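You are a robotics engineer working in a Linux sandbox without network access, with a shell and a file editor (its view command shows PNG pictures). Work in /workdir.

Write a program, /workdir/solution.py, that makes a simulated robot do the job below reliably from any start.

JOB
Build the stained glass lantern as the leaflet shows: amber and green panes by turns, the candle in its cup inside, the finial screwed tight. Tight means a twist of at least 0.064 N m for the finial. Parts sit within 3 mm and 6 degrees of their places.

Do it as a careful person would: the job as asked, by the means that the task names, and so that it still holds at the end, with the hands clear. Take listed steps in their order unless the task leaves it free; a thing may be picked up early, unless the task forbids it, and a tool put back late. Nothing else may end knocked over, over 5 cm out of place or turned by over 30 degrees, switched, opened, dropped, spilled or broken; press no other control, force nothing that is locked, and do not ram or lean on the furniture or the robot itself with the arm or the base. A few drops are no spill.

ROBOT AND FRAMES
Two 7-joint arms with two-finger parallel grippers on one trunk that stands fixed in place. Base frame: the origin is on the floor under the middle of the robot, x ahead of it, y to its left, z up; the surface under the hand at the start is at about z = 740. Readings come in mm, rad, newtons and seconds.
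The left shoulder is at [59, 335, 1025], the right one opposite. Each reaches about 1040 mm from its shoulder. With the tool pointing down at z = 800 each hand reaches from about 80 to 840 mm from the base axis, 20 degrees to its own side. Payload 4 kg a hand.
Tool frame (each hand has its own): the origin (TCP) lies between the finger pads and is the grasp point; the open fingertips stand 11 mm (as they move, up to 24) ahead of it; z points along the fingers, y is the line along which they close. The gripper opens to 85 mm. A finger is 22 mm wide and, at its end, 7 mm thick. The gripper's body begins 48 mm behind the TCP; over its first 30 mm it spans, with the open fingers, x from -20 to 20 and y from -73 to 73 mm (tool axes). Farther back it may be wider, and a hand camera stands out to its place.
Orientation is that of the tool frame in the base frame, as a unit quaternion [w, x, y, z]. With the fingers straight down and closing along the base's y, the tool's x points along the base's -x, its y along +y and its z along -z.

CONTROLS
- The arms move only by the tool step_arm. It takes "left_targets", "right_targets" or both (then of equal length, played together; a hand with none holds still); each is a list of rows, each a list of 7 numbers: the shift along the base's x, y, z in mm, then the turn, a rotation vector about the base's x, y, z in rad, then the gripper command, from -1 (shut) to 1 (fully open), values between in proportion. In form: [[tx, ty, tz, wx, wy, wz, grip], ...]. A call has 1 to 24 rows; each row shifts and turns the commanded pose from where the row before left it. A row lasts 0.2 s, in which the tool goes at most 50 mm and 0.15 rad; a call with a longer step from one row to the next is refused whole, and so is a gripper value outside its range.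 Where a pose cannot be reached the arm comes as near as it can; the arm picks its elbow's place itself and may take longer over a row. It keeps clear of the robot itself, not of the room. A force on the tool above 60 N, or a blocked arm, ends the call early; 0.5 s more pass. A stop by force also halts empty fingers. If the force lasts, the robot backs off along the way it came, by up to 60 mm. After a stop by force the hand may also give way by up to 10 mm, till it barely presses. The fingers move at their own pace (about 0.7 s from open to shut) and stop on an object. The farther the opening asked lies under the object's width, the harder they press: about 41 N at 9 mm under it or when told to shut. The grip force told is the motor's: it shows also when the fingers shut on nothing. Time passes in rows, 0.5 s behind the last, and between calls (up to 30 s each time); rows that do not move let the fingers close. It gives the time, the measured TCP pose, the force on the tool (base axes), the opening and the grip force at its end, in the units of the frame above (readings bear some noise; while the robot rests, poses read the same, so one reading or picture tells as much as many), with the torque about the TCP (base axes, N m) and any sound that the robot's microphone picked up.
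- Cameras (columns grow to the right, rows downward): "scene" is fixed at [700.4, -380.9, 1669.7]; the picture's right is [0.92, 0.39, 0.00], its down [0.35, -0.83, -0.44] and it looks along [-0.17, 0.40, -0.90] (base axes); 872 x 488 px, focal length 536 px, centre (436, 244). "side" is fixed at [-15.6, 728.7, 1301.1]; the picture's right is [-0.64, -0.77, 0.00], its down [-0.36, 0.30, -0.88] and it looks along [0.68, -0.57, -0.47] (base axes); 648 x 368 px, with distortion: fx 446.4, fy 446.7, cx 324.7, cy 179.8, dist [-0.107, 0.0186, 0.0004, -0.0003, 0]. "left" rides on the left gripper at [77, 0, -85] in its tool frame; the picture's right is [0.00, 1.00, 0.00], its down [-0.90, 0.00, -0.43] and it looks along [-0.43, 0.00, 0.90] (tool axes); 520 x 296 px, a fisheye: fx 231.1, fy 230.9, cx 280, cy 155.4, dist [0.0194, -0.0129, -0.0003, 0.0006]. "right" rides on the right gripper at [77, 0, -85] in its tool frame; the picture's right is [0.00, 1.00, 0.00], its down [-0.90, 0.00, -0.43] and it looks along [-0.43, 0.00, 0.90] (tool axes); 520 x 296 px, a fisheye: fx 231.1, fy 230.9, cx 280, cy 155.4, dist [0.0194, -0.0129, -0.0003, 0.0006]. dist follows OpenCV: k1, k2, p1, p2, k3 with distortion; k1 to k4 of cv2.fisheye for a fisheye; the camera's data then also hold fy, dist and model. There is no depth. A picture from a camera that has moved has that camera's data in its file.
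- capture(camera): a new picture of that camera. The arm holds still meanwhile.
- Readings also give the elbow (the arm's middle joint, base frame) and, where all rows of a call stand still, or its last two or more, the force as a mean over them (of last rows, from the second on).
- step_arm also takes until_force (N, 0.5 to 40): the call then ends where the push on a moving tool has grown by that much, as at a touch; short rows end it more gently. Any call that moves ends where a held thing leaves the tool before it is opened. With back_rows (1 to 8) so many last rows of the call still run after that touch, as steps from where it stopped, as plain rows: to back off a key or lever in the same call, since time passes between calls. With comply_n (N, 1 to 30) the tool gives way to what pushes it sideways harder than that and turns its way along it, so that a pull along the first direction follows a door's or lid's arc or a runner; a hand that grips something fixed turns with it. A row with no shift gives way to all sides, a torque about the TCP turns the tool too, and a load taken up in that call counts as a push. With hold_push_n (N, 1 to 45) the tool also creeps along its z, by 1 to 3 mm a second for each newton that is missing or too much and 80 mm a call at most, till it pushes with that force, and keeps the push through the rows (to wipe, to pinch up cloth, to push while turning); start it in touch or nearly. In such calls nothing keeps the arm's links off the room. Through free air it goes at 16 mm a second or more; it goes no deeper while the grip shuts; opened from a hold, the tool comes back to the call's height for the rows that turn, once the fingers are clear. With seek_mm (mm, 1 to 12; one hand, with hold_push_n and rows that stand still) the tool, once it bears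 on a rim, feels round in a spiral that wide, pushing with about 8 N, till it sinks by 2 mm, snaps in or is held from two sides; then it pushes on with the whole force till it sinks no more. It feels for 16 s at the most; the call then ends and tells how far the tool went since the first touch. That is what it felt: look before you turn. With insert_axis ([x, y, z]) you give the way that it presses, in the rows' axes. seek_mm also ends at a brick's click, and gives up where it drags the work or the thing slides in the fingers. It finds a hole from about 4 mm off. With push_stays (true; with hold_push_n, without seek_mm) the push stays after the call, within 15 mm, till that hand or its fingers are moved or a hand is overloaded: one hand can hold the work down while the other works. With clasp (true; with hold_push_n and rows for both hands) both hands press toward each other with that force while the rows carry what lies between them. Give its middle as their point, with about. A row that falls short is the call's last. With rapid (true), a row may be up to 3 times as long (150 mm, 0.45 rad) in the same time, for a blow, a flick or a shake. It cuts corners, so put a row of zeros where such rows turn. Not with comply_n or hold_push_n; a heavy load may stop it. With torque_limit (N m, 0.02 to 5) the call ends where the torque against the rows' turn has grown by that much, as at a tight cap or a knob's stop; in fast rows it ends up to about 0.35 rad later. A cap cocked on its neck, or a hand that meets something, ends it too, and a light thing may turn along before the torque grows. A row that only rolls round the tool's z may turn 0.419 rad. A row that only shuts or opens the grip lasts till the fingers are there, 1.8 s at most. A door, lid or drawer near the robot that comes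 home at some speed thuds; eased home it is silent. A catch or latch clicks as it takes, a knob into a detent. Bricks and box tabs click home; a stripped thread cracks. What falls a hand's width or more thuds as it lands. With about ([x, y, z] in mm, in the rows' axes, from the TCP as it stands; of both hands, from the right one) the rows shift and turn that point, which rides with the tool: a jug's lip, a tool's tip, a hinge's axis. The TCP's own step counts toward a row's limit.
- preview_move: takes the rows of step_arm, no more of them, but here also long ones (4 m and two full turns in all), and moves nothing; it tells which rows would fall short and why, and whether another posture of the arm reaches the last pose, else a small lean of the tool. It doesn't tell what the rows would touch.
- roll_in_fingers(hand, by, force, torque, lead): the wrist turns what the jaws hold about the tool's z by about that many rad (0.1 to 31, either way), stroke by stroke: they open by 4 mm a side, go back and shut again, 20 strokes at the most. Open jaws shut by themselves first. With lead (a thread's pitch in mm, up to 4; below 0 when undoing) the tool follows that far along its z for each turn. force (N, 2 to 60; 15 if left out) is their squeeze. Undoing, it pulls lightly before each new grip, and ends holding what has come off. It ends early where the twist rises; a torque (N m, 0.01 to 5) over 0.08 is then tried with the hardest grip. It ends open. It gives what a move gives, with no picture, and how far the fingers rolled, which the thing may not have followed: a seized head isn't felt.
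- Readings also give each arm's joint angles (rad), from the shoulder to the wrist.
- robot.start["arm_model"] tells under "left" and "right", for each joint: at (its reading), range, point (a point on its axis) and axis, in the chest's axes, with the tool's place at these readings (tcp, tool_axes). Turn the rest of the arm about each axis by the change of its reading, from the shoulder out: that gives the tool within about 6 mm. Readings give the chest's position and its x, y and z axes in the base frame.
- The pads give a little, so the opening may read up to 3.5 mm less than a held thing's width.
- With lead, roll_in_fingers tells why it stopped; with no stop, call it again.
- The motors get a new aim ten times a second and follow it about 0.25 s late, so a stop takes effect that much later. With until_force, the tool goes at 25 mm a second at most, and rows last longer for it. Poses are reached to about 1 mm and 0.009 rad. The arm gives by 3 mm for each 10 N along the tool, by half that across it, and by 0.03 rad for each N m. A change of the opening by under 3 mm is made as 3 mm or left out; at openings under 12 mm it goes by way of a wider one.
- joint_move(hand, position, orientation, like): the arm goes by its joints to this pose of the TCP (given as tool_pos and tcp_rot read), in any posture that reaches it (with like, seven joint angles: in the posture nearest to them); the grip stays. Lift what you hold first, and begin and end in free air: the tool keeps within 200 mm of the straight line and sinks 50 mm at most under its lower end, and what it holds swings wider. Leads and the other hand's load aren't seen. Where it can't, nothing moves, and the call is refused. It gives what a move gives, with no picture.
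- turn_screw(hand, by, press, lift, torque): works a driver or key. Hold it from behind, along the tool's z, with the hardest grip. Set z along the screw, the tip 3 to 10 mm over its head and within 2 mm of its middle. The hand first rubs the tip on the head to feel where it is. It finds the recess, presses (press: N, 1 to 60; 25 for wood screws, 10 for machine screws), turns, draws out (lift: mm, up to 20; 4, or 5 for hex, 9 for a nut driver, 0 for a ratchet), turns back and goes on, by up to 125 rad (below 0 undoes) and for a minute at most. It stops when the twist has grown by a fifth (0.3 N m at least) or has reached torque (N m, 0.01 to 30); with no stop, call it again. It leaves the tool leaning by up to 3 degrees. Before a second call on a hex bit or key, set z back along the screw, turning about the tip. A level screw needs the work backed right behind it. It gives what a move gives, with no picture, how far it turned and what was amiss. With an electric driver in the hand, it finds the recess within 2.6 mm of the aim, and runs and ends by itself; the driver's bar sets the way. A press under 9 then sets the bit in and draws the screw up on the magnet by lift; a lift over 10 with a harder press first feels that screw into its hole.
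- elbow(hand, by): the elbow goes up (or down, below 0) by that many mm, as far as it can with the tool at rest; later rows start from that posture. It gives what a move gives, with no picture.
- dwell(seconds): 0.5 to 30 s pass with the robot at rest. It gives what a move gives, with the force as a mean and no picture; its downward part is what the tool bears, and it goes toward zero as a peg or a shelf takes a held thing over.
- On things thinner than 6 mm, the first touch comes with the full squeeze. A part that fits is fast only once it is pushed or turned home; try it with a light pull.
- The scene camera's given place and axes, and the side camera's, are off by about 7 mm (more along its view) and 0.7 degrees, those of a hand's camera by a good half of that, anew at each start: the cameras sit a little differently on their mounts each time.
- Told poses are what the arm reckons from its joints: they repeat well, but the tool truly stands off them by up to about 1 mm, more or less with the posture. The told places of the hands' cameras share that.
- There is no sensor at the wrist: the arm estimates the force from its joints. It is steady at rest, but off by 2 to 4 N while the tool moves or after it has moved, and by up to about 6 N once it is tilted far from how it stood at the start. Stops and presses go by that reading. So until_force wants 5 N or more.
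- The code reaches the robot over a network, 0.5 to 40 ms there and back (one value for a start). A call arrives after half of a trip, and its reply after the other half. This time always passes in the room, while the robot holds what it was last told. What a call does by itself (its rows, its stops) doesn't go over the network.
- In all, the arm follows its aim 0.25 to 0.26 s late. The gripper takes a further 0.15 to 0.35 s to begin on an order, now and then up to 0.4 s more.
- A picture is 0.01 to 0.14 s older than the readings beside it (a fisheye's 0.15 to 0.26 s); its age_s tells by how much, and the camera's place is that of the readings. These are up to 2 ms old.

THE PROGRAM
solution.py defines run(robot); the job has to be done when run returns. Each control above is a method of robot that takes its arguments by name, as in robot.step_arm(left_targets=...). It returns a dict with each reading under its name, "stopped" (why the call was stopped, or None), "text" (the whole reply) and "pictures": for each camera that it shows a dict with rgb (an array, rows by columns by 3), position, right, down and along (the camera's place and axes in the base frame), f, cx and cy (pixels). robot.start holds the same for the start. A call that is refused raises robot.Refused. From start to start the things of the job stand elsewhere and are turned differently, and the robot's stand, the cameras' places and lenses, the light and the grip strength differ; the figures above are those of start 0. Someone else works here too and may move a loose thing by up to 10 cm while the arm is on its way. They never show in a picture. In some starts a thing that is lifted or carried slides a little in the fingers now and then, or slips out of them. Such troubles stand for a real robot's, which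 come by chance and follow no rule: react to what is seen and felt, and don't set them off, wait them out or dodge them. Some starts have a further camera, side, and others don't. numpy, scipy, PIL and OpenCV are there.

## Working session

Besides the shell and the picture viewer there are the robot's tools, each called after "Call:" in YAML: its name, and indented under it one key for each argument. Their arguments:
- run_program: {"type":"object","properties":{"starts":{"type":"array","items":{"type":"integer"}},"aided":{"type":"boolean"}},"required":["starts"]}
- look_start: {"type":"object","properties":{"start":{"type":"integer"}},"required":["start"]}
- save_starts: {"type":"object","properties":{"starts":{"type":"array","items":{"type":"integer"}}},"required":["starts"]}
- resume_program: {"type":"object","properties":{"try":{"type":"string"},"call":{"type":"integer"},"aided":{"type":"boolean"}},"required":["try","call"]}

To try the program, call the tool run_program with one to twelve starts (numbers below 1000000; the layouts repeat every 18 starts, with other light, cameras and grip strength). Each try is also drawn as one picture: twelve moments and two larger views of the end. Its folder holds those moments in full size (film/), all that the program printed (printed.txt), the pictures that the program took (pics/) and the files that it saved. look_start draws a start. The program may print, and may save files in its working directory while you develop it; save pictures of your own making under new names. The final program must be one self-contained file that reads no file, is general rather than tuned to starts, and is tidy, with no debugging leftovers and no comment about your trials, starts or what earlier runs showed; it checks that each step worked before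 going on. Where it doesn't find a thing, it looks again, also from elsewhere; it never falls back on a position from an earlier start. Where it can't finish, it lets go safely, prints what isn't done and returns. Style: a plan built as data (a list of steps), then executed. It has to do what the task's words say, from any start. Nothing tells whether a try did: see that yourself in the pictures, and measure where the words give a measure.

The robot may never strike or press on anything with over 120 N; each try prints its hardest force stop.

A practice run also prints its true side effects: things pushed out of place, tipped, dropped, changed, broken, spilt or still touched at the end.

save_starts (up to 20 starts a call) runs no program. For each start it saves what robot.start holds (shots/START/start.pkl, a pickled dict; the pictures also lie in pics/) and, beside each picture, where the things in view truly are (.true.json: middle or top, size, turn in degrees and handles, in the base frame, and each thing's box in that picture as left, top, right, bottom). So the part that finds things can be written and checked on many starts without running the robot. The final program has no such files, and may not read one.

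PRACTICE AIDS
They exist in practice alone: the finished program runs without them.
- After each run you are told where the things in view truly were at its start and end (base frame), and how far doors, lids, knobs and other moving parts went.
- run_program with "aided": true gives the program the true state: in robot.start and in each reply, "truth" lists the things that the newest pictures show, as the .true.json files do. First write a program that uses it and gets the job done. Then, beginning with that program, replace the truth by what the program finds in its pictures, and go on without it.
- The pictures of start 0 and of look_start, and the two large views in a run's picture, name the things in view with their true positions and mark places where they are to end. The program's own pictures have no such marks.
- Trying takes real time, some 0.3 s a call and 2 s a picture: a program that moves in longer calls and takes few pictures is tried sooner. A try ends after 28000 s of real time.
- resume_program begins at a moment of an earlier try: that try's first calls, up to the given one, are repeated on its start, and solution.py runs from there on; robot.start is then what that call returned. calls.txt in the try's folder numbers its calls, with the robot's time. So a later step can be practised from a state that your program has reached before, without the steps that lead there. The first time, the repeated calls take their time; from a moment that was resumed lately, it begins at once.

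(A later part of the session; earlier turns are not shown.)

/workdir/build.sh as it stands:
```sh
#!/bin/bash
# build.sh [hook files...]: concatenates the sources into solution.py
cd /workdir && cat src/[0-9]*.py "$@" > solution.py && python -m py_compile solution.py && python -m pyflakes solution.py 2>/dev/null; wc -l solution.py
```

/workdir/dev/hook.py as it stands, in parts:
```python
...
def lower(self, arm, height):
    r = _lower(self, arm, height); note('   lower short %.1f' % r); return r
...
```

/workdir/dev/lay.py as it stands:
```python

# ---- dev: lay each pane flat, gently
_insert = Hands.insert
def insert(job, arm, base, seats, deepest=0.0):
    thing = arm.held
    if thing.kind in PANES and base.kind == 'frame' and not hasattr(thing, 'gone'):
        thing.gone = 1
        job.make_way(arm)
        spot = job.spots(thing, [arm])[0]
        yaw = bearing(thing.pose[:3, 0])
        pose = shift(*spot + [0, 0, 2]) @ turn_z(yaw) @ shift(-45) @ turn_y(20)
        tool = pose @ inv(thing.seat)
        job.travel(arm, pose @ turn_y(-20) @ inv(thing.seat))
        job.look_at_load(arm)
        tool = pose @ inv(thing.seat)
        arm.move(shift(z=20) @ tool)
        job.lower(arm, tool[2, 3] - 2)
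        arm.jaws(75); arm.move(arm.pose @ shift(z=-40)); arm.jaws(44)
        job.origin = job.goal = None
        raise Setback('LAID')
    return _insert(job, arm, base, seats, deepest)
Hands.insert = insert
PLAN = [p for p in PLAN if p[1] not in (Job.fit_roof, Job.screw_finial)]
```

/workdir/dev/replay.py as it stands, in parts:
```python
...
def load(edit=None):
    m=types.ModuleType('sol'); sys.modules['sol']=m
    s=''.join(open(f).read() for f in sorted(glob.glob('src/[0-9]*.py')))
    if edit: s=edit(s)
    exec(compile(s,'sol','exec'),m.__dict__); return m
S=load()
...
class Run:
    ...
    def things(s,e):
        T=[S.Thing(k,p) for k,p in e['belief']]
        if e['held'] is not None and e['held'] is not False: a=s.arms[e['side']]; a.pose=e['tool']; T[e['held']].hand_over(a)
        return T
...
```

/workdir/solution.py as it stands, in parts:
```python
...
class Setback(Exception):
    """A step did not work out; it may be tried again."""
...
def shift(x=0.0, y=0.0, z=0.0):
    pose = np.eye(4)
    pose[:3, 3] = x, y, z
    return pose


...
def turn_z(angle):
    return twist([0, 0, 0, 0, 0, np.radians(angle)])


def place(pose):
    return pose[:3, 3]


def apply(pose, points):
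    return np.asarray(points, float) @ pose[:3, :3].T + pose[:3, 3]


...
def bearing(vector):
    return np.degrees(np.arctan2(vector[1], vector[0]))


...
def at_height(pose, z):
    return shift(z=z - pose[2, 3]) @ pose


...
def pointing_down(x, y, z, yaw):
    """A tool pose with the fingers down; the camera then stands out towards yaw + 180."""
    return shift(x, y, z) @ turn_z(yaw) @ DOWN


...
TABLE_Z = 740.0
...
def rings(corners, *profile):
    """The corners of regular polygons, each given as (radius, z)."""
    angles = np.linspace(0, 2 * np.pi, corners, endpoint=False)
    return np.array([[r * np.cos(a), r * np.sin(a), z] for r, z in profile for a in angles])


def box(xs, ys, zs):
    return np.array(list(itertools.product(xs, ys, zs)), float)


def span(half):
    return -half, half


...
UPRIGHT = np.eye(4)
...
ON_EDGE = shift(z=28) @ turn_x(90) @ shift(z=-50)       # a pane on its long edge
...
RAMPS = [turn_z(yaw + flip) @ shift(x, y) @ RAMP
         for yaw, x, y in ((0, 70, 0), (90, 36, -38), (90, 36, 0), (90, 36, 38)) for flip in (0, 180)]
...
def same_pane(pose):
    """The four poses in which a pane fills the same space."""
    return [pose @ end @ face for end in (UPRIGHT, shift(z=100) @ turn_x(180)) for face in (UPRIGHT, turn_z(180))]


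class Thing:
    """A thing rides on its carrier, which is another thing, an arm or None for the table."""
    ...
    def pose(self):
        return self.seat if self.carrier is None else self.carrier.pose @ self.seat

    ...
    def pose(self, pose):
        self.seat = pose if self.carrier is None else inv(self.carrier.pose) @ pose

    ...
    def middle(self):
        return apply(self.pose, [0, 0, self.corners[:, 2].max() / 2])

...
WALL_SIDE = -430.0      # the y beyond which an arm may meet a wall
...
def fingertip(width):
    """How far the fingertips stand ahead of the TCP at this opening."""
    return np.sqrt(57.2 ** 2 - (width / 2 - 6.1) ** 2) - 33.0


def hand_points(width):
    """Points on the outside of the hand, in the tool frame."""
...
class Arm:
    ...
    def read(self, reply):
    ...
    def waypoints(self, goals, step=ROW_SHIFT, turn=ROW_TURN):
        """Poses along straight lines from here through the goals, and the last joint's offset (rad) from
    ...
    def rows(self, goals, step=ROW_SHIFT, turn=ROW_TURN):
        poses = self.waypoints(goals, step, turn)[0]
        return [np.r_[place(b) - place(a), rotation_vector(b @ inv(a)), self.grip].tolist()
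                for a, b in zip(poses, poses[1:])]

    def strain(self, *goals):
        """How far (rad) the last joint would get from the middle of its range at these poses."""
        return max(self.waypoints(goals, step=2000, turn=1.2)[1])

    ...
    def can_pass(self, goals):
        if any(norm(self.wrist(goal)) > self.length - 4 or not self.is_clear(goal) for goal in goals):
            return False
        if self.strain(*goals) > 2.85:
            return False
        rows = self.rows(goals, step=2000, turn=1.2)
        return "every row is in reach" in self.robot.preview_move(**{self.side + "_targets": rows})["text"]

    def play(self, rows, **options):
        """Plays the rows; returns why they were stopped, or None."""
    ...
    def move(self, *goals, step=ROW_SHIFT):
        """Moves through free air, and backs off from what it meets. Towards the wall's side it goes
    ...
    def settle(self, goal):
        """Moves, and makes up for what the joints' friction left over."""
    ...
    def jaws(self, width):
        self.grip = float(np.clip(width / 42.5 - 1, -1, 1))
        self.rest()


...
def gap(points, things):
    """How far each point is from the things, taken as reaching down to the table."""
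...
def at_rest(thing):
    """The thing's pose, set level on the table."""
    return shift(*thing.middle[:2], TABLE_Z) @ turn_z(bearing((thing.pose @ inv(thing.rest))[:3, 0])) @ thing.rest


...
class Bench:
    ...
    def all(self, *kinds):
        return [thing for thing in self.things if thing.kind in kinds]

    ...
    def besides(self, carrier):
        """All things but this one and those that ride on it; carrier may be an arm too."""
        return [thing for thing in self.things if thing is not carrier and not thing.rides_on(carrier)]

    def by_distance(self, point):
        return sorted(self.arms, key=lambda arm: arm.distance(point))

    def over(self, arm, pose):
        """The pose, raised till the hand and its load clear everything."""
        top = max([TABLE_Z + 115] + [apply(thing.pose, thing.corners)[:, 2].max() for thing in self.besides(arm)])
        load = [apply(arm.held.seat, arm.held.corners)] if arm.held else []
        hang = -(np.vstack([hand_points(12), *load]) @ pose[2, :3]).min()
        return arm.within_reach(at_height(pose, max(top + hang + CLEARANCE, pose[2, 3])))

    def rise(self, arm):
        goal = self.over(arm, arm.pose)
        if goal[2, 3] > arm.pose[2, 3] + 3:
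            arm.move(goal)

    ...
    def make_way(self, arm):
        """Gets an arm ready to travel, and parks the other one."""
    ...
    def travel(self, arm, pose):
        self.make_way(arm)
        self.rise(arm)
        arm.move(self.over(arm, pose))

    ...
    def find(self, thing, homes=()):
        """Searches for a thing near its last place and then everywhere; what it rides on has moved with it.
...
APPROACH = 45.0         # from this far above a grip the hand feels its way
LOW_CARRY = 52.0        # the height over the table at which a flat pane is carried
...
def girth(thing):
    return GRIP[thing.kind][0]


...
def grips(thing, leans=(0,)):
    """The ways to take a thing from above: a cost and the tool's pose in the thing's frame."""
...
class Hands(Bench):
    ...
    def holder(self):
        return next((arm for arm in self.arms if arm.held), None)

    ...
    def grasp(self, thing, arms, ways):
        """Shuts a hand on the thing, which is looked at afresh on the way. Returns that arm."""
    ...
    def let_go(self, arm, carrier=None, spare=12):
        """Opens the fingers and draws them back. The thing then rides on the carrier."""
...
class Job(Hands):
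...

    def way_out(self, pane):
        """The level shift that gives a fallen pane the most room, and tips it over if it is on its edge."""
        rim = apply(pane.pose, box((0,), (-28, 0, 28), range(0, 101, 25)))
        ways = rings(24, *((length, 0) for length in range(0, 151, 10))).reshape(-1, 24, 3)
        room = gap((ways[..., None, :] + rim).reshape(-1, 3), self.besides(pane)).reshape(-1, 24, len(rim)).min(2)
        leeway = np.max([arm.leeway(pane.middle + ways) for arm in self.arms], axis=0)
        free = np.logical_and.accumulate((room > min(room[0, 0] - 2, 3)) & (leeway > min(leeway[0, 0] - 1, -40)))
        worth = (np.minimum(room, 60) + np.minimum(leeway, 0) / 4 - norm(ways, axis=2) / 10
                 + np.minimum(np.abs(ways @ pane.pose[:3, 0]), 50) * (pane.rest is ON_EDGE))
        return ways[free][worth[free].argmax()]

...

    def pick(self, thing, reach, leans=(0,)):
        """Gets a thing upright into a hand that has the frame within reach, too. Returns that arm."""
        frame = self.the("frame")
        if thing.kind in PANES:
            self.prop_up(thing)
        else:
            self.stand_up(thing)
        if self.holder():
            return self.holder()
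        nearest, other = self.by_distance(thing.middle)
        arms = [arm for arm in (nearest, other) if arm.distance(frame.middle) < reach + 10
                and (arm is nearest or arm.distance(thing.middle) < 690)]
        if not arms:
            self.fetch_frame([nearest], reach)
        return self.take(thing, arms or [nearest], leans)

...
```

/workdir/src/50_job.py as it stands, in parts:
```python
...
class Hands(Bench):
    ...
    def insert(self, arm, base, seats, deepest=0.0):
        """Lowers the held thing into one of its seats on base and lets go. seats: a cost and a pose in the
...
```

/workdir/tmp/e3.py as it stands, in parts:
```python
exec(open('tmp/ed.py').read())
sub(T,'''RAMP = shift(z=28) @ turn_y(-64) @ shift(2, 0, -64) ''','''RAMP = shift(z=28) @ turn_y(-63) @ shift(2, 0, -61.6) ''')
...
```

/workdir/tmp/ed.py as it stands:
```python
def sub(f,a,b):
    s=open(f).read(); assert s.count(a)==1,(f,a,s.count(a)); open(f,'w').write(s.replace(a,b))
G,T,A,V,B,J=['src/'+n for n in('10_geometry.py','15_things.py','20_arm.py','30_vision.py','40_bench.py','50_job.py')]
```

View /workdir/tmp/show.png

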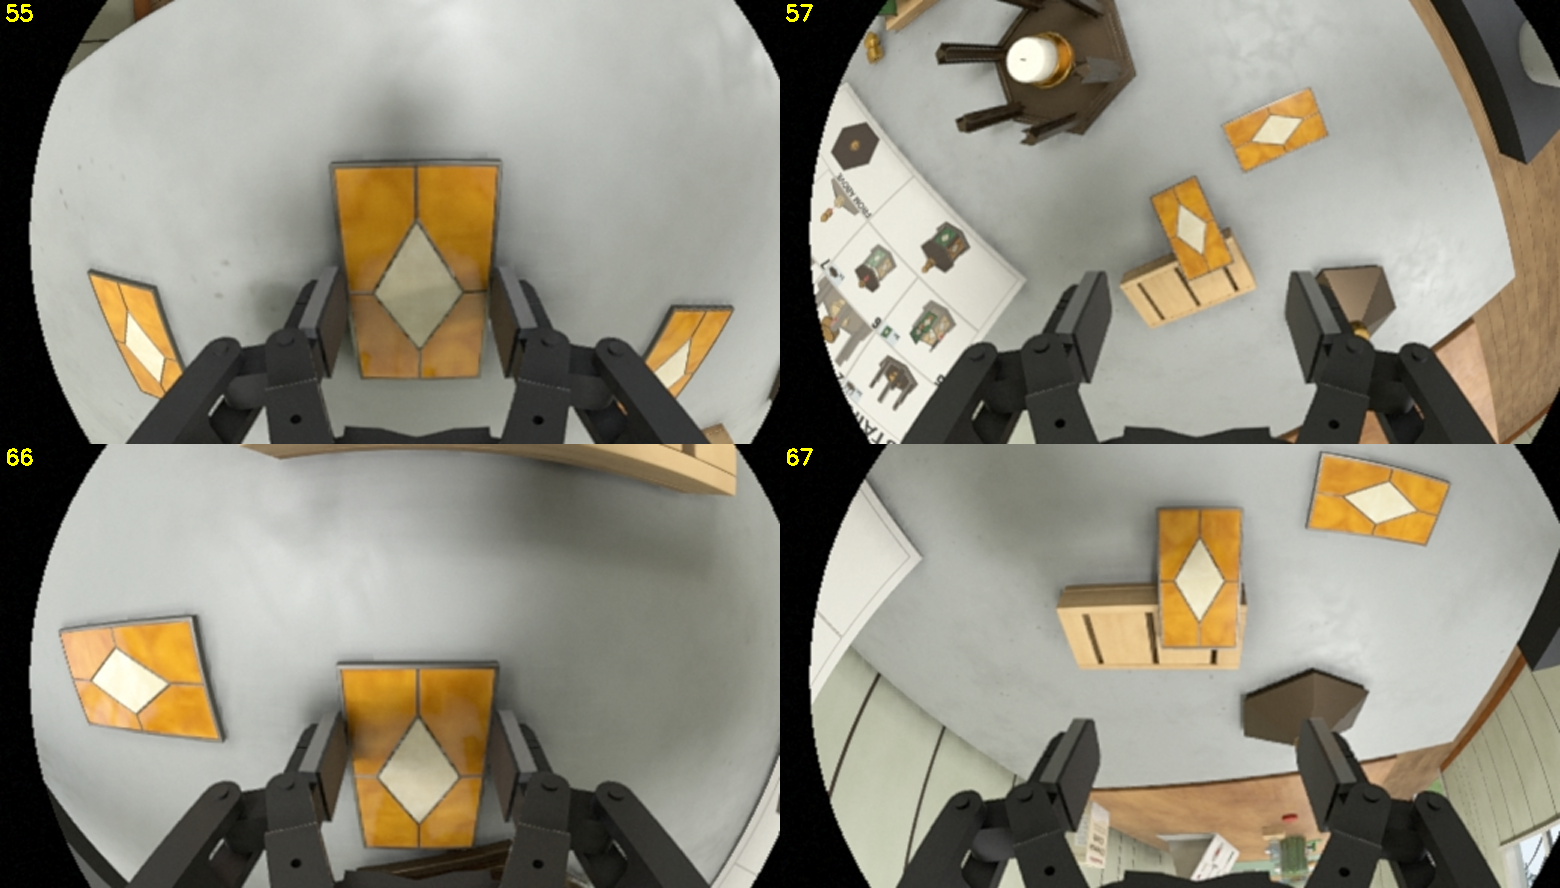

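```bash
cd /workdir; ls tmp | head -100; ls tmp/*leaf* 2>/dev/null
```

```text
a.png
askew.py
b.png
c1.py
cal004.npy
drag.py
e0.png
e1.png
e1.py
e2.png
e2.py
e3.png
e3.py
ed.py
edge.py
features.pkl
grip.py
leaf.png
light.py
low.png
low.py
multi.py
n0.pkl
n0.txt
n1.pkl
n1.txt
neg.py
neg2.py
neg3.py
ortho.png
ortho.py
reg.py
shape.json
shape_new.json
sheet0.png
sheet1.png
sheet2.png
show.png
show.py
sol_keep.py
solution_034.py
spots.py
src_020
src_025
src_032
src_034
t0.pkl
t1.pkl
t1.py
t2.py
t3.py
t4.py
t5.py
t6.py
tiles.py
tum.py
v1.py
v2.py
v3.py
v9.py
tmp/leaf.png
```

View /workdir/tmp/leaf.png

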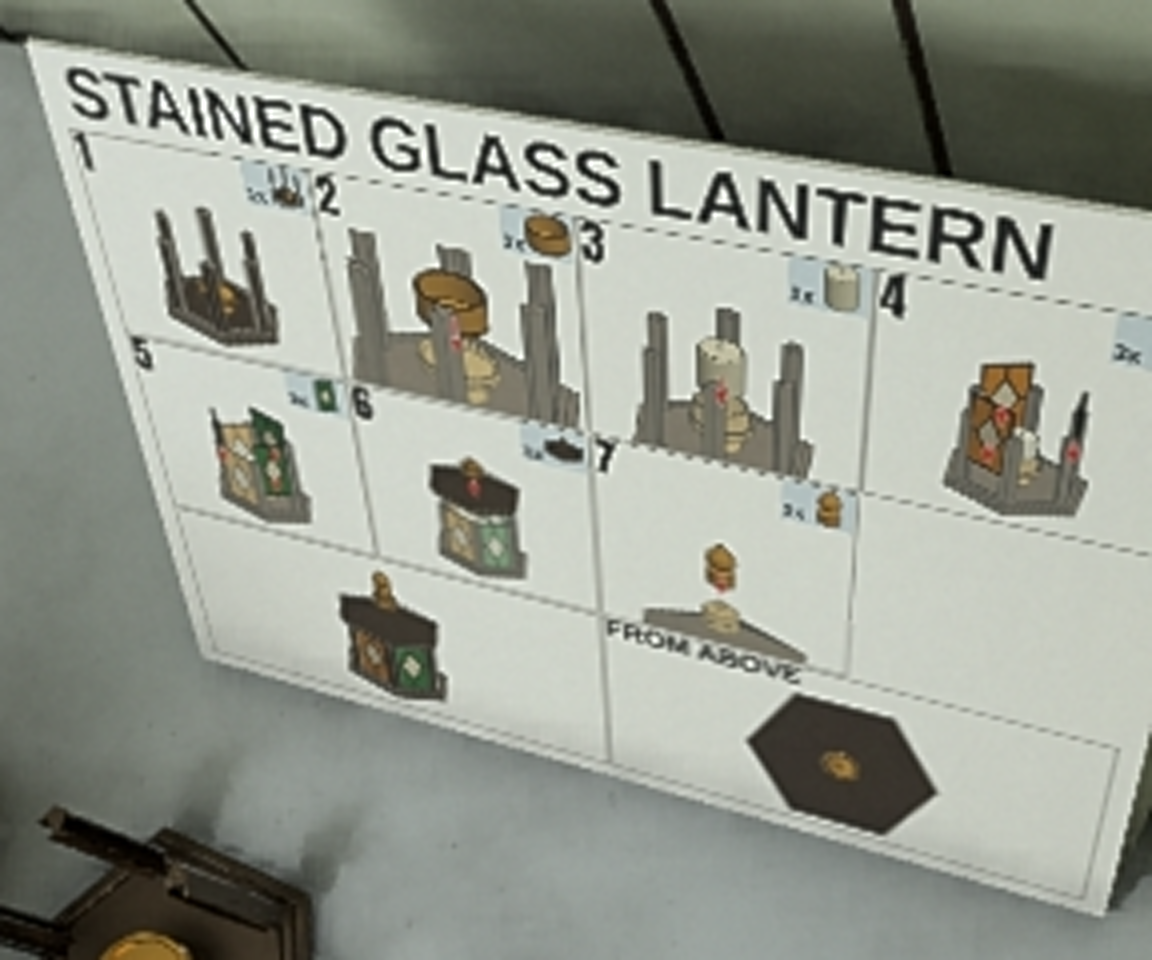

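```bash
cd /workdir; python - <<'E'
import json,glob,collections,numpy as np
D=collections.defaultdict(list)
for f in sorted(glob.glob('shots/10[01]*/pics/*scene*.true.json'))[:18]:
    t=json.load(open(f)); t=t if isinstance(t,list) else t.get('things',t)
    for x in t: D[x['name']].append(list(x.get('centre',x.get('middle')))+[x.get('turn',0)])
    size={x['name']:x['size'] for x in t}
for k,v in D.items():
    v=np.array(v,float); print(k,len(v),v.min(0).round(),v.max(0).round(),size.get(k))
print(np.array(D['pane rack']).round())
E
```

```text
lantern frame 18 [411. -26. 797.   0.] [725. 116. 797.   0.] [166.0, 144.0, 115.0]
candle cup 18 [351. -39. 752.   0.] [585. 265. 752.   0.] [45.0, 45.0, 24.0]
lantern candle 18 [ 384. -232.  761.    0.] [682. 159. 761.   0.] [38.0, 38.0, 42.0]
amber pane 54 [459. 103. 798.   0.] [759. 382. 798.   0.] [56.0, 4.0, 100.0]
green pane 54 [ 421. -276.  798.    0.] [732. -95. 798.   0.] [56.0, 4.0, 100.0]
lantern roof 18 [441. 369. 778.   0.] [746. 573. 778.   0.] [164.0, 142.0, 76.0]
finial 18 [ 341. -449.  752.    0.] [728. -76. 752.   0.] [25.0, 25.0, 46.0]
pane rack 35 [ 468. -263.  754.    0.] [704. 362. 754.   0.] [72.0, 140.0, 28.0]
lantern leaflet 4 [828.  38. 873.   0.] [896. 173. 873.   0.] None
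[[ 606.  209.  754.    0.]
 [ 656. -263.  754.    0.]
 [ 682. -182.  754.    0.]
 [ 503. -198.  754.    0.]
 [ 567.  321.  754.    0.]
 [ 468. -170.  754.    0.]
 [ 665.  204.  754.    0.]
 [ 498. -134.  754.    0.]
 [ 632.  306.  754.    0.]
 [ 665.  230.  754.    0.]
 [ 544. -229.  754.    0.]
 [ 496.  264.  754.    0.]
 [ 658. -112.  754.    0.]
 [ 601. -125.  754.    0.]
 [ 584.  250.  754.    0.]
 [ 604. -223.  754.    0.]
 [ 634.  268.  754.    0.]
 [ 548.  308.  754.    0.]
 [ 586. -163.  754.    0.]
 [ 651. -219.  754.    0.]
 [ 564.  171.  754.    0.]
 [ 553.  268.  754.    0.]
 [ 687. -251.  754.    0.]
 [ 650.  362.  754.    0.]
 [ 522. -106.  754.    0.]
 [ 603.  134.  754.    0.]
 [ 624. -237.  754.    0.]
 [ 624.  231.  754.    0.]
 [ 651. -206.  754.    0.]
 [ 599.  361.  754.    0.]
 [ 541. -117.  754.    0.]
 [ 567. -147.  754.    0.]
 [ 704.  291.  754.    0.]
 [ 653. -208.  754.    0.]
 [ 646.  319.  754.    0.]]
```

```bash
cd /workdir; cp -r src tmp/src_036; python - <<'E'
exec(open('tmp/ed.py').read())
s=open(J).read()
a=s.index('    def way_out(self, pane):'); b=s.index('    def pick(self, thing, reach')
new='''    def way_out(self, pane, carrier):
        """The level shift that gives a fallen pane the most room, within reach of the arm that is to carry it.
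        It also tips the pane over if that is on its edge."""
        rim = apply(pane.pose, box((0,), (-28, 0, 28), range(0, 101, 25)))
        ways = rings(24, *((length, 0) for length in range(0, 151, 10))).reshape(-1, 24, 3)
        room = gap((ways[..., None, :] + rim).reshape(-1, 3), self.besides(pane)).reshape(-1, 24, len(rim)).min(2)
        leeway = np.max([arm.leeway(pane.middle + ways) for arm in self.arms], axis=0)
        free = np.logical_and.accumulate((room > min(room[0, 0] - 2, 3)) & (leeway > min(leeway[0, 0] - 1, -40)))
        worth = (np.minimum(room, 60) + np.minimum(carrier.leeway(pane.middle + ways), 0) / 3 - norm(ways, axis=2) / 10
                 + np.minimum(np.abs(ways @ pane.pose[:3, 0]), 50) * (pane.rest is ON_EDGE))
        return ways[free][worth[free].argmax()]

    def draw_out(self, pane, way):
        """Presses the shut fingers on a fallen pane and draws it along the way, after which it lies flat."""
        arm, others = self.by_distance(pane.middle + way / 2)[0], self.besides(pane)
        spots = box((2,), (28,) if pane.rest is ON_EDGE else (-14, 0, 14), range(14, 87, 18))
        tools = [pointing_down(*spot + [0, 0, fingertip(0)], yaw)
                 for spot in apply(pane.pose, spots) for yaw in range(0, 360, 45)]

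        def cost(tool):
            room = min(gap(apply(shift(*way * part) @ tool, hand_points(0)), others).min() for part in (0, 0.5, 1))
            return tool[2, 3] - 2 * min(room, 10) - place(tool) @ way / 1000 + arm.strain(tool)

        self.make_way(arm)
        for tool in sorted(tools, key=cost):
            if arm.can_pass([self.over(arm, tool), tool, shift(*way) @ tool]):
                break
        else:
            raise Setback(f"no hand can get at the {pane.name}")
        self.travel(arm, tool)
        arm.jaws(0)
        arm.settle(shift(z=APPROACH) @ tool)
        self.lower(arm, tool[2, 3])
        arm.play(arm.rows([shift(*way) @ arm.pose], step=6), hold_push_n=8)
        self.rise(arm)
        arm.jaws(85)
        pane.pose, pane.awkward = shift(*way) @ at_rest(pane), False
        self.find(pane)

    def low_ways(self, arm, tool):
        """Ways on which the hand carries its flat pane low over the table to above this pose, clear of all else."""
        pane, others = arm.held, self.besides(arm)
        load = np.vstack([hand_points(girth(pane)), apply(pane.seat, box((0,), span(28), range(0, 101, 25)))])
        start, end = (at_height(pose, TABLE_Z + LOW_CARRY + fingertip(girth(pane))) for pose in (arm.pose, tool))
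        across = turn_z(bearing(place(end) - place(start)))[:3, 1]
        for detour, turned in itertools.product((0, 70, -70, 140, -140), (start, end)):
            via = shift(*(place(start) + place(end)) / 2 + detour * across - place(turned)) @ turned
            points = np.vstack([apply(pose, load) for pose in arm.waypoints([start, via, end], step=20)[0][1:]])
            if 250 < via[0, 3] < max(start[0, 3], end[0, 3], 640) and gap(points, others).min() > 2:
                yield [start, via, end]

    def way_to_ramp(self, arm):
        """A low way for the flat pane in the hand to a rack's edge, from where its top can then be gripped.
        Returns the poses of the tool; the pane leans there at the last."""
        pane, options = arm.held, []
        for ramp in (rack.pose @ ramp for rack in self.all("rack") for ramp in RAMPS):
            top = ramp @ grips(Thing(pane.kind, ramp), leans=(-24,))[0][1]
            for tool in (pose @ inv(pane.seat) for pose in same_pane(ramp)):
                rightmost = min(apply(pose, hand_points(0))[:, 1].min() for pose in (tool, top))
                cost = norm(place(tool) - place(arm.pose)) / 5 + 8 * arm.strain(tool) + max(WALL_SIDE - rightmost, 0)
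                if tool[2, 2] < 0 and self.room(pane, [tool, top]) > 1:
                    options.append((cost, len(options), tool, top))
        for _, _, tool, top in sorted(options):
            for way in itertools.islice(self.low_ways(arm, tool), 3):
                if arm.can_pass([*way, tool, self.over(arm, tool), self.over(arm, top), top]):
                    return [*way, tool]
        self.let_go(arm)
        pane.awkward = True
        raise Setback(f"the {pane.name} cannot be brought to a rack")

    def prop_up(self, pane):
        """Leans a fallen pane on a rack. The hold on a flat pane is slight, so it is kept near the table."""
        rack = min(self.all("rack"), key=lambda rack: (-len(self.besides(rack)), norm(rack.middle - pane.middle)))
        arm = self.by_distance(rack.middle)[0]
        if pane.carrier is None:
            out_of_reach = pane.middle[2] > TABLE_Z + 5 or arm.leeway(pane.middle) < -60
            if pane.awkward or pane.rest is not UPRIGHT and out_of_reach:
                self.draw_out(pane, self.way_out(pane, arm))
        if pane.rest is UPRIGHT:
            return
        arm = self.holder() or self.grasp(pane, [arm], grips(pane, (0, -15, 15)))
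        *way, tool = self.way_to_ramp(arm)
        arm.move(*way, step=25)
        self.lower(arm, tool[2, 3])
        ramp = max(same_pane(tool @ pane.seat), key=lambda pose: pose[2, :3].sum())
        self.let_go(arm, spare=20)
        pane.pose = ramp
        self.find(pane)

'''
open(J,'w').write(s[:a]+new+s[b:])
E
./build.sh dev/hook.py dev/lay.py; awk 'length>120' solution.py | head -3 | cut -c1-80
```

```text
1728 solution.py
        if n not in ('attempt', 'carry_out', 'run', '_run', '<genexpr>', '<listc
    def __init__(s, robot): s.robot, s.start, s.Refused, s.t, s.truth, s.n = rob
                extra = [l for l in r['text'].split('\n') if not l.startswith(('
```

Call:
run_program:
  starts: [1008,1014]
  aided: true

```text
start 1008: the program ran to its end; ended at 1268 s after 991 calls; force stops 0; side effects: none; picture: runs/037_start1008/film.png
truly, at the start (base frame, mm): lantern frame middle [646.0, 88.0, 797.0], turned 85.0 degrees; candle cup middle [494.0, 74.0, 752.0], turned -109.0 degrees; lantern candle middle [682.0, -71.0, 761.0], turned -141.0 degrees; amber pane middle [589.0, 280.0, 798.0], turned -105.0 degrees; amber pane middle [636.0, 267.0, 798.0], turned -105.0 degrees; amber pane middle [682.0, 255.0, 798.0], turned -105.0 degrees; green pane middle [563.0, -201.0, 798.0], turned -117.0 degrees; green pane middle [606.0, -224.0, 798.0], turned -117.0 degrees; green pane middle [648.0, -246.0, 798.0], turned -117.0 degrees; lantern roof middle [519.0, 448.0, 778.0], turned 81.0 degrees; finial middle [725.0, -253.0, 752.0], turned 68.0 degrees; pane rack middle [604.0, -223.0, 754.0], turned -117.0 degrees; pane rack middle [634.0, 268.0, 754.0], turned -105.0 degrees
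truly, at the end (base frame, mm): lantern frame middle [571.0, -2.0, 797.0], turned 65.0 degrees; candle cup middle [570.0, -3.0, 786.0], turned -11.0 degrees; lantern candle middle [569.0, -3.0, 799.0], turned -22.0 degrees; amber pane middle [520.0, 21.0, 804.0], turned 65.0 degrees; amber pane middle [574.0, -58.0, 804.0], turned -175.0 degrees; amber pane middle [616.0, 30.0, 804.0], turned -55.0 degrees; green pane middle [525.0, -35.0, 804.0], turned 125.0 degrees; green pane middle [621.0, -26.0, 804.0], turned 65.0 degrees; green pane middle [566.0, 54.0, 804.0], turned 5.0 degrees; lantern roof middle [519.0, 448.0, 778.0], turned 81.0 degrees; finial middle [725.0, -253.0, 752.0], turned 68.0 degrees; pane rack middle [606.0, -223.0, 754.0], turned -118.0 degrees; pane rack middle [640.0, 265.0, 754.0], turned -104.0 degrees
[10] fit_round cup 34.0 | the cup was not seen where it was expected
[33] fit_pane amber 0 | LAID
[40] fit_pane amber 0 | LAID
[47] fit_pane amber 0 | LAID
[73] fit_pane amber 2 | the left hand does not reach the amber pane's seat
[73] fit_pane amber 2 | the left hand does not reach the amber pane's seat
[73] fit_pane amber 2 | the left hand does not reach the amber pane's seat
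[95] fit_pane green 1 | LAID
[102] fit_pane green 1 | LAID
[109] fit_pane green 1 | LAID
[132] fit_pane green 3 | no hand can get at the green pane
[136] fit_pane green 3 | no hand can get at the green pane
[143] fit_pane green 3 | the right hand does not reach the green pane's seat
[155] fit_pane green 5 | no hand can get at the green pane
The lantern is built.

start 1014: the program ran to its end; ended at 1138 s after 956 calls; force stops 0; side effects: none; picture: runs/037_start1014/film.png
truly, at the start (base frame, mm): lantern frame middle [628.0, 48.0, 797.0], turned -71.0 degrees; candle cup middle [445.0, 167.0, 752.0], turned 46.0 degrees; lantern candle middle [431.0, 0.0, 761.0], turned -62.0 degrees; amber pane middle [579.0, 219.0, 798.0], turned -76.0 degrees; amber pane middle [626.0, 231.0, 798.0], turned -76.0 degrees; amber pane middle [672.0, 243.0, 798.0], turned -76.0 degrees; green pane middle [605.0, -201.0, 798.0], turned -96.0 degrees; green pane middle [653.0, -206.0, 798.0], turned -96.0 degrees; green pane middle [701.0, -211.0, 798.0], turned -96.0 degrees; lantern roof middle [625.0, 384.0, 778.0], turned -88.0 degrees; finial middle [383.0, -220.0, 752.0], turned 38.0 degrees; pane rack middle [624.0, 231.0, 754.0], turned -76.0 degrees; pane rack middle [651.0, -206.0, 754.0], turned -96.0 degrees; lantern leaflet middle [872.0, 38.0, 873.0], turned -86.0 degrees
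truly, at the end (base frame, mm): lantern frame middle [554.0, 18.0, 797.0], turned -58.0 degrees; candle cup middle [553.0, 18.0, 786.0], turned -149.0 degrees; lantern candle middle [552.0, 18.0, 799.0], turned 95.0 degrees; amber pane middle [504.0, 44.0, 804.0], turned -118.0 degrees; amber pane middle [602.0, 48.0, 804.0], turned 122.0 degrees; amber pane middle [556.0, -38.0, 804.0], turned 2.0 degrees; green pane middle [506.0, -12.0, 804.0], turned -58.0 degrees; green pane middle [552.0, 73.0, 804.0], turned 2.0 degrees; green pane middle [603.0, -9.0, 804.0], turned 62.0 degrees; lantern roof middle [626.0, 385.0, 778.0], turned -88.0 degrees; finial middle [383.0, -220.0, 752.0], turned 38.0 degrees; pane rack middle [651.0, -206.0, 754.0], turned -96.0 degrees; pane rack middle [624.0, 231.0, 754.0], turned -76.0 degrees
[27] fit_pane amber 0 | LAID
[34] fit_pane amber 0 | LAID
[40] fit_pane amber 0 | something slipped out of the left hand
[44] fit_pane amber 0 | LAID
[75] fit_pane amber 4 | something slipped out of the left hand
[79] fit_pane amber 4 | something slipped out of the left hand
[98] fit_pane green 1 | LAID
[105] fit_pane green 1 | LAID
[112] fit_pane green 1 | LAID
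[132] fit_pane green 3 | the right hand did not get to its goal (out of reach)
[135] fit_pane green 3 | the right hand does not reach the green pane's seat
[135] fit_pane green 3 | the right hand does not reach the green pane's seat
[139] fit_pane green 3 | something slipped out of the right hand
The lantern is built.
```

```bash
cd /workdir; n=$(grep -n "does not reach the amber" runs/037_start1008/notes.txt | head -1 | cut -d: -f1); sed -n "$((n-14)),$((n+32))p" runs/037_start1008/notes.txt | cut -c1-330; echo ......; n=$(grep -n "no hand can get" runs/037_start1008/notes.txt | head -1 | cut -d: -f1); sed -n "$((n-14)),$((n+50))p" runs/037_start1008/notes.txt | cut -c1-260
```

```text
   lower short 1.0
[67] t=482 call=381 left views_of<find<prop_up<pick w=76.3 [580.8, 211.4, 906.7]
[68] t=489 call=385 left look_from<look_at<views_of<find w=76.3 [529.1, 166.8, 1000.3]
[69] t=493 call=388 left look_from<look_at<views_of<find w=76.3 [663.0, 195.1, 999.9]
[70] t=497 call=391 left look_from<look_at<views_of<find w=76.3 [603.3, 318.0, 1000.5]
   fit amber on_table FAIL [0.34, 0.36, 0.38, 0.65, 0.31, 0.65, 0.33, 0.28, 0.23, 0.21, 0.1, 0.22, 0.3, 0.17] moved [0.0, 0.0, 0.0] err [1.8, 7.8, 2.5] tilt 65/63.0
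   fit amber anyhow OK [0.87, 0.87, 0.35, 0.87] moved [-1.3, -8.3, -4.0] err [0.8, -0.0, -2.6] tilt 65/64.4
[71] t=509 call=396 left grasp<take<pick<fit_pane w=72.5 [595.7, 265.9, 903.9]
   fit amber on_table OK [0.87] moved [-0.3, -0.1, -0.0] err [0.8, -0.2, -2.6] tilt 65/64.4
[72] t=511 call=399 left grasp<take<pick<fit_pane w=72.5 [596.9, 264.9, 834.4]
   fit amber on_table OK [0.84] moved [0.2, 0.5, 0.0] err [0.3, 0.4, -2.6] tilt 65/64.4
[73] t=517 call=405 left grasp<take<pick<fit_pane w=55.9 [595.7, 266.4, 790.1]
   fit amber on_table OK [0.85] moved [-1.1, -0.8, 0.0] err [0.0, 0.4, -2.6] tilt 66/64.4
   >> preview_move 520.4 can_pass<insert<insert<fit_pane ['left hand would fall short: row 2, 3 (row 2: joint 6 at its end (1 is at the shoulder); short by 8.0 mm and 0.035 rad; another posture of the arm reaches the last pose)']
SETBACK the left hand does not reach the amber pane's seat
== recover t 520.4
== fit_pane amber 2 t 523.3
   >> preview_move 523.3 can_pass<insert<insert<fit_pane ['left hand would fall short: row 2, 3 (row 2: joint 6 at its end (1 is at the shoulder); short by 9.0 mm and 0.052 rad; another posture of the arm reaches the last pose)']
SETBACK the left hand does not reach the amber pane's seat
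== recover t 523.3
== fit_pane amber 2 t 524.7
   >> preview_move 524.7 can_pass<insert<insert<fit_pane ['left hand would fall short: row 2, 3 (row 2: joint 6 at its end (1 is at the shoulder); short by 9.0 mm and 0.052 rad; another posture of the arm reaches the last pose)']
SETBACK the left hand does not reach the amber pane's seat
== recover t 524.7
== put_down t 526.2
[74] t=530 call=421 left look_at_load<insert<insert<put_aside w=55.9 [596.8, 278.4, 981.7]
   fit amber in_hand OK [0.81, 0.81, 0.59, 0.45] moved [1.6, -0.5, -1.2] err [-0.8, 0.8, -3.0] tilt 1/0.7
   fit rack on_table OK [0.98] moved [3.1, -2.1, 0.0] err [1.0, -0.7, -0.0] tilt 0/0.0
   lower short 17.5
[75] t=542 call=428 left look_at_load<insert<insert<put_aside w=55.9 [600.3, 276.5, 972.3]
   fit amber in_hand OK [0.83, 0.82, 0.52, 0.34] moved [-0.1, -0.0, 0.3] err [0.1, 0.1, -2.0] tilt 0/0.3
   fit rack on_table OK [0.97] moved [0.2, -0.2, 0.0] err [1.2, -0.9, -0.0] tilt 0/0.0
   lower short 24.0
[76] t=552 call=434 left look_at_load<insert<insert<put_aside w=55.9 [599.1, 276.2, 972.3]
   fit amber in_hand OK [0.85, 0.82, 0.82, 0.53] moved [2.3, -0.2, -4.1] err [0.8, 0.2, -0.2] tilt 1/1.3
   fit rack on_table OK [0.98] moved [-0.4, 0.1, -0.0] err [0.8, -0.7, -0.0] tilt 0/0.0
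   lower short 0.1
== fit_pane amber 2 t 566.1
[77] t=570 call=447 left grasp<take<pick<fit_pane w=72.5 [591.4, 279.5, 904.2]
   fit rack on_table OK [0.98] moved [0.3, 0.5, -0.0] err [1.1, -0.2, -0.0] tilt 0/0.0
   fit amber in_slot OK [0.72, 0.74, 0.73, 0.38, 0.32] moved [-0.1, 0.4, 0.0] err [1.0, 0.2, -0.0] tilt 1/1.6
[78] t=576 call=453 left grasp<take<pick<fit_pane w=55.9 [594.6, 279.1, 850.8]
   fit amber in_slot OK [0.94, 0.94, 0.94, 0.25, 0.27] moved [0.0, -0.1, -0.0] err [1.3, 0.3, -0.0] tilt 1/1.9
[79] t=582 call=459 left look_at_load<insert<insert<fit_pane w=55.9 [519.3, 21.8, 980.8]
   fit amber in_hand OK [0.94, 0.94, 0.55, 0.49] moved [0.3, 0.5, 0.2] err [1.8, -0.6, 0.2] tilt 1/0.4
   fit frame on_table OK [0.77] moved [1.2, -0.5, -0.0] err [0.8, -0.8, 0.5] tilt 0/0.0
[80] t=593 call=468 left views_of<confirm<fit_pane w=64.0 [520.0, 21.7, 907.1]
......
== fit_pane green 3 t 926.6
[126] t=935 call=727 right grasp<prop_up<pick<fit_pane w=72.0 [425.4, -137.8, 903.6]
   fit green on_table OK [0.95] moved [-0.0, 0.2, -0.0] err [-1.3, 1.2, -0.0] tilt 90/90.0
[127] t=937 call=730 right grasp<prop_up<pick<fit_pane w=72.0 [424.8, -137.8, 804.0]
   fit green on_table OK [0.89] moved [-0.1, 0.6, -0.0] err [-1.4, 1.8, -0.0] tilt 90/90.0
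[128] t=943 call=735 right grasp<prop_up<pick<fit_pane w=55.9 [424.7, -137.2, 760.0]
   fit green on_table OK [0.86] moved [0.6, 0.5, 0.0] err [-0.7, 1.5, 0.0] tilt 90/90.0
   lower short -0.0
[129] t=961 call=749 right views_of<find<prop_up<pick w=76.3 [514.2, -173.2, 906.5]
[130] t=965 call=753 right look_from<look_at<views_of<find w=76.3 [514.0, -268.2, 1000.0]
[131] t=970 call=758 right look_from<look_at<views_of<find w=76.3 [620.6, -179.1, 999.8]
[132] t=974 call=761 right look_from<look_at<views_of<find w=76.3 [507.3, -102.8, 1000.0]
   fit green on_table FAIL [0.32, 0.38, 0.66, 0.33, 0.34, 0.22, 0.34, 0.24, 0.25, 0.2, 0.33, 0.3, 0.25, 0.23, 0.24] moved [0.0, 0.0, 0.0] err [5.3, -3.1, 2.5] tilt 65/63.0
   fit green anyhow OK [0.9, 0.91, 0.91, 0.91] moved [-6.6, 4.1, -1.6] err [-0.7, 0.8, -0.5] tilt 65/64.8
SETBACK no hand can get at the green pane
== recover t 974.1
== fit_pane green 3 t 980.5
   lower short 5.9
[133] t=1001 call=776 right views_of<find<draw_out<prop_up w=85.2 [413.5, -132.4, 904.0]
[134] t=1005 call=780 right look_from<look_at<views_of<find w=85.2 [467.6, -220.3, 999.8]
[135] t=1009 call=783 right look_from<look_at<views_of<find w=85.2 [526.4, -95.8, 1000.6]
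[136] t=1014 call=786 right look_from<look_at<views_of<find w=85.2 [392.2, -70.1, 1000.3]
   fit green on_table FAIL [0.33, 0.4, 0.35, 0.34, 0.39, 0.24, 0.29, 0.26, 0.22, 0.32, 0.28, 0.19, 0.3, 0.27, 0.1] moved [0.0, 0.0, 0.0] err [-78.6, 45.8, 28.0] tilt 65/0.0
   fit green anyhow OK [0.06, 0.88, 0.87, 0.88] moved [117.7, -66.3, 44.1] err [-0.7, 0.3, 0.2] tilt 65/116.0
SETBACK no hand can get at the green pane
== recover t 1013.5
== fit_pane green 3 t 1019.0
   lower short 6.3
[137] t=1041 call=803 right views_of<find<draw_out<prop_up w=85.2 [413.2, -133.0, 904.2]
[138] t=1045 call=807 right look_from<look_at<views_of<find w=85.2 [488.7, -212.8, 1000.5]
[139] t=1049 call=810 right look_from<look_at<views_of<find w=85.2 [514.2, -78.4, 1000.8]
[140] t=1053 call=813 right look_from<look_at<views_of<find w=85.2 [376.4, -88.3, 999.4]
   fit green on_table FAIL [0.3, 0.39, 0.31, 0.36, 0.43, 0.31, 0.27, 0.22, 0.25, 0.31, 0.33, 0.33, 0.34, 0.3, 0.2] moved [0.0, 0.0, 0.0] err [-77.7, 44.3, 28.0] tilt 65/0.0
   fit green anyhow OK [0.06, 0.9, 0.89, 0.91] moved [117.3, -65.6, 42.4] err [-0.8, -0.1, -0.1] tilt 65/114.3
[141] t=1062 call=819 right grasp<take<pick<fit_pane w=72.5 [564.6, -200.2, 905.5]
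   fit green on_table OK [0.94] moved [0.0, 0.5, 0.0] err [-0.7, 0.5, -0.1] tilt 65/65.7
[142] t=1064 call=822 right grasp<take<pick<fit_pane w=72.5 [564.3, -199.8, 835.2]
   fit green on_table OK [0.94] moved [-0.5, 1.0, -0.0] err [-1.2, 1.3, -0.1] tilt 65/65.7
[143] t=1070 call=827 right grasp<take<pick<fit_pane w=55.9 [563.6, -199.1, 791.8]
   fit green on_table OK [0.91] moved [0.1, -0.2, -0.0] err [-1.0, 1.3, -0.1] tilt 66/65.7
   >> preview_move 1073.2 can_pass<insert<insert<fit_pane ['right hand would fall short: row 3 (row 3: joint 6 at its end (1 is at the shoulder); short by 12.0 mm and 0.035 rad; another posture of the arm reaches the last pose)']
SETBACK the right hand does not reach the green pane's seat
== recover t 1073.2
== put_down t 1075.3
[144] t=1083 call=842 right look_at_load<insert<insert<put_aside w=55.9 [613.9, -226.9, 980.6]
   fit green in_hand OK [0.95, 0.96, 0.47, 0.27] moved [-2.4, 1.3, -0.6] err [-1.0, 1.3, -1.3] tilt 0/1.3
   fit rack on_table OK [0.99] moved [-2.1, -0.5, -0.0] err [-0.9, 0.7, 0.0] tilt 0/0.0
   lower short -1.5
== fit_pane green 3 t 1098.2
[145] t=1108 call=861 right grasp<take<pick<fit_pane w=72.0 [602.4, -220.3, 904.4]
   fit rack on_table OK [0.95] moved [3.2, -0.7, 0.0] err [0.3, -0.0, 0.0] tilt 0/0.0
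   fit green in_slot OK [0.83, 0.83, 0.83, 0.36, 0.39] moved [-0.1, 0.0, -0.0] err [0.4, 1.1, -0.1] tilt 2/2.3
[146] t=1115 call=867 right grasp<take<pick<fit_pane w=55.9 [603.2, -220.8, 849.3]
   fit green in_slot OK [0.86, 0.74, 0.85, 0.46, 0.37] moved [1.0, 0.5, 0.0] err [-0.1, 1.2, -0.1] tilt 2/3.1
[147] t=1122 call=873 right look_at_load<insert<insert<fit_pane w=55.9 [523.6, -34.6, 980.2]
   fit green in_hand OK [0.98, 0.58, 0.5, 0.51] moved [-0.6, 0.6, 0.8] err [-0.7, 0.6, 0.6] tilt 1/0.2
   fit frame on_table OK [0.78] moved [-1.2, 0.6, -0.0] err [-1.3, -0.3, 0.5] tilt 0/0.0
[148] t=1133 call=882 right views_of<confirm<fit_pane w=64.0 [522.0, -33.8, 907.0]
   fit frame on_table OK [0.83] moved [0.1, -0.3, 0.0] err [-1.2, -0.6, 0.5] tilt 0/0.0
   fit green in_seat OK [0.88, 0.87, 0.87] moved [0.1, -0.8, -1.8] err [-1.3, 0.0, -1.8] tilt 0/0.1
== fit_pane green 5 t 1133.4
[149] t=1140 call=887 right grasp<prop_up<pick<fit_pane w=72.0 [370.0, 33.5, 903.3]
   fit green on_table OK [0.97] moved [-0.8, 0.7, -0.0] err [-0.9, 0.8, 0.0] tilt 90/90.0
[150] t=1142 call=890 right grasp<prop_up<pick<fit_pane w=72.0 [369.2, 33.6, 805.3]
   fit green on_table OK [0.9] moved [-0.6, 0.6, -0.0] err [-1.6, 1.5, 0.0] tilt 90/90.0
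```

```bash
cd /workdir; n=$(grep -n "did not get to its goal" runs/037_start1014/notes.txt | head -1 | cut -d: -f1); sed -n "$((n-12)),$((n+40))p" runs/037_start1014/notes.txt | cut -c1-300; cat > tmp/rampgrip.py <<'E'
import sys; sys.path.insert(0,'dev')
from replay import *
R=Run('runs/037_start1008')
for i in (71,133,141):
    e=R.L[i]; T=R.things(e)
    if i==133:
        e=R.L[141]; T=R.things(e)
    p=[t for t in T if t.kind in S.PANES and 0.3<abs(t.pose[2,2])<0.6][0]
    for dz in (0,-3,-6):
      q=S.Thing(p.kind,p.pose@S.shift(z=dz))
      out=[]
      for lean in (-12,-24,-33,-42):
        for c,g in S.grips(q,(lean,)):
            tool=q.pose@g
            pts=S.apply(tool,S.hand_points(72))
            out.append((lean,round(float(S.gap(pts,[t for t in T if t is not p]).min()),1)))
      print(i,dz,round(p.pose[2,2],3),S.apply(q.pose,[0,0,100]).round(1),out)
E
python tmp/rampgrip.py
```

```text
   fit green on_table OK [0.92] moved [0.3, 0.2, -0.0] err [0.3, -0.6, 0.0] tilt 90/90.0
[130] t=911 call=751 right grasp<prop_up<pick<fit_pane w=72.0 [394.7, -80.8, 804.7]
   fit green on_table OK [0.85] moved [0.1, 1.0, -0.0] err [0.4, -0.1, -0.0] tilt 90/90.0
[131] t=918 call=757 right grasp<prop_up<pick<fit_pane w=56.4 [395.3, -80.1, 760.5]
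   fit green on_table OK [0.78] moved [-0.1, -1.1, -0.0] err [0.4, -0.4, -0.0] tilt 90/90.0
   lower short 0.7
[132] t=935 call=770 right views_of<find<prop_up<pick w=76.0 [659.2, -139.4, 906.2]
   >> step_arm 936.5 move<travel<look_from<look_at ['right hand out of reach, approached as far as the arm can: row 3 (row 3: joint 6 at its end (1 is at the shoulder); short by 4.0 mm and 0.087 rad)']
   >> step_arm 937.3 move<travel<look_from<look_at ['right hand out of reach, approached as far as the arm can: row 1 (row 1: joint 6 at its end (1 is at the shoulder); short by 3.0 mm and 0.07 rad)']
   >> step_arm 938.1 move<travel<look_from<look_at ['right hand out of reach, approached as far as the arm can: row 1 (row 1: joint 6 at its end (1 is at the shoulder); short by 2.0 mm and 0.052 rad)']
   >> step_arm 938.9 move<travel<look_from<look_at ['right hand out of reach, approached as far as the arm can: row 1 (row 1: joint 6 at its end (1 is at the shoulder); short by 3.0 mm and 0.07 rad)']
   >> step_arm 939.8 move<travel<look_from<look_at ['right hand out of reach, approached as far as the arm can: row 1 (row 1: joint 6 at its end (1 is at the shoulder); short by 4.0 mm and 0.105 rad)']
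SETBACK the right hand did not get to its goal (out of reach)
== recover t 939.8
== fit_pane green 3 t 941.2
[133] t=946 call=783 right grasp<take<pick<fit_pane w=72.0 [651.6, -201.7, 905.5]
   fit green on_table OK [0.89] moved [0.9, 6.5, 0.0] err [-0.2, -0.1, 2.5] tilt 65/63.0
[134] t=948 call=786 right grasp<take<pick<fit_pane w=72.0 [654.4, -194.0, 840.2]
   fit green on_table OK [0.89] moved [0.5, 0.2, 0.0] err [0.3, 0.0, 2.5] tilt 65/63.0
[135] t=956 call=793 right grasp<take<pick<fit_pane w=56.0 [654.1, -194.2, 794.7]
   fit green on_table OK [0.89] moved [1.0, 0.4, 0.0] err [0.9, -0.6, 2.5] tilt 65/63.0
   >> preview_move 959.3 can_pass<insert<insert<fit_pane ['right hand would fall short: row 1 (row 1: joint 6 at its end (1 is at the shoulder); short by 6.0 mm and 0.035 rad; another posture of the arm reaches the last pose)']
SETBACK the right hand does not reach the green pane's seat
== recover t 959.3
== fit_pane green 3 t 961.5
   >> preview_move 961.5 can_pass<insert<insert<fit_pane ['right hand would fall short: row 1 (row 1: joint 6 at its end (1 is at the shoulder); short by 6.0 mm and 0.035 rad; another posture of the arm reaches the last pose)']
SETBACK the right hand does not reach the green pane's seat
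== recover t 961.5
== put_down t 962.9
   >> preview_move 962.9 can_pass<insert<insert<put_aside ['right hand would fall short: row 2 (row 2: joint 6 at its end (1 is at the shoulder); short by 2.0 mm and 0.07 rad; another posture of the arm reaches the last pose)']
[136] t=968 call=809 right look_at_load<insert<insert<put_aside w=56.0 [596.5, -201.8, 980.0]
   fit green in_hand OK [0.78, 0.78, 0.27, 0.22] moved [5.8, -2.2, -0.5] err [-1.4, 0.5, 1.4] tilt 2/3.1
   fit rack on_table OK [0.99] moved [0.5, 0.4, -0.0] err [1.0, -0.1, -0.0] tilt 0/0.0
   lower short 21.5
[137] t=981 call=818 right look_at_load<insert<insert<put_aside w=56.0 [596.2, -200.0, 971.1]
   fit green in_hand OK [0.85, 0.62, 0.63, 0.31] moved [-1.9, 0.1, 0.4] err [-1.0, 0.5, 1.4] tilt 3/1.5
   fit rack on_table OK [1.0] moved [-0.4, 0.1, -0.0] err [0.6, -0.1, -0.0] tilt 0/0.0
   lower short 1.8
== fit_pane green 3 t 994.5
[138] t=998 call=832 right grasp<take<pick<fit_pane w=72.0 [604.1, -201.3, 903.7]
   fit rack on_table OK [0.97] moved [0.6, 0.1, 0.0] err [0.2, 0.0, -0.0] tilt 0/0.0
   fit green in_slot OK [0.8, 0.78, 0.79, 0.33, 0.38] moved [0.4, -0.8, 0.0] err [0.7, -0.7, 0.0] tilt 0/0.2
[139] t=1005 call=839 right grasp<take<pick<fit_pane w=56.0 [604.2, -201.9, 850.8]
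   fit green in_slot OK [0.93, 0.92, 0.93, 0.33, 0.32] moved [0.3, -0.1, 0.0] err [0.6, -0.1, -0.0] tilt 0/0.6
SETBACK something slipped out of the right hand
== recover t 1007.2
[140] t=1012 call=847 right views_of<find<track_down<recover w=68.0 [604.1, -202.1, 915.4]
   fit green in_slot OK [0.56, 0.51, 0.52, 0.3, 0.95] moved [-1.0, 4.0, 9.3] err [-0.8, 0.2, 2.7] tilt 15/14.8
== fit_pane green 3 t 1011.5
   elbow right 1012.9 [331.0, -300.0, 1345.0]
[141] t=1022 call=857 right grasp<take<pick<fit_pane w=72.0 [599.5, -225.3, 912.8]
   fit rack on_table OK [0.95] moved [-0.3, -0.1, -0.0] err [-0.1, -0.1, -0.0] tilt 0/0.0
   fit green in_slot OK [0.98, 0.54, 0.51, 0.28, 0.97] moved [0.7, -0.1, -0.3] err [0.3, -1.0, 2.2] tilt 15/15.6
71 0 0.432 [596.8 268.4 781. ] [(-24, 2.2), (-33, 3.2), (-42, 4.5)]
71 -3 0.432 [596.1 265.8 779.7] [(-24, 0.9), (-33, 1.9), (-42, 3.2)]
71 -6 0.432 [595.3 263.2 778.4] [(-24, -0.4), (-33, 0.6), (-42, 1.9)]
133 0 0.411 [ 566.6 -201.3  782.4] [(-24, 2.9), (-33, 3.9), (-42, 5.2)]
133 -3 0.411 [ 564.2 -200.   781.2] [(-24, 1.7), (-33, 2.7), (-42, 3.9)]
133 -6 0.411 [ 561.7 -198.8  779.9] [(-24, 0.4), (-33, 1.5), (-42, 2.7)]
141 0 0.411 [ 566.6 -201.3  782.4] [(-24, 2.9), (-33, 3.9), (-42, 5.2)]
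141 -3 0.411 [ 564.2 -200.   781.2] [(-24, 1.7), (-33, 2.7), (-42, 3.9)]
141 -6 0.411 [ 561.7 -198.8  779.9] [(-24, 0.4), (-33, 1.5), (-42, 2.7)]
```

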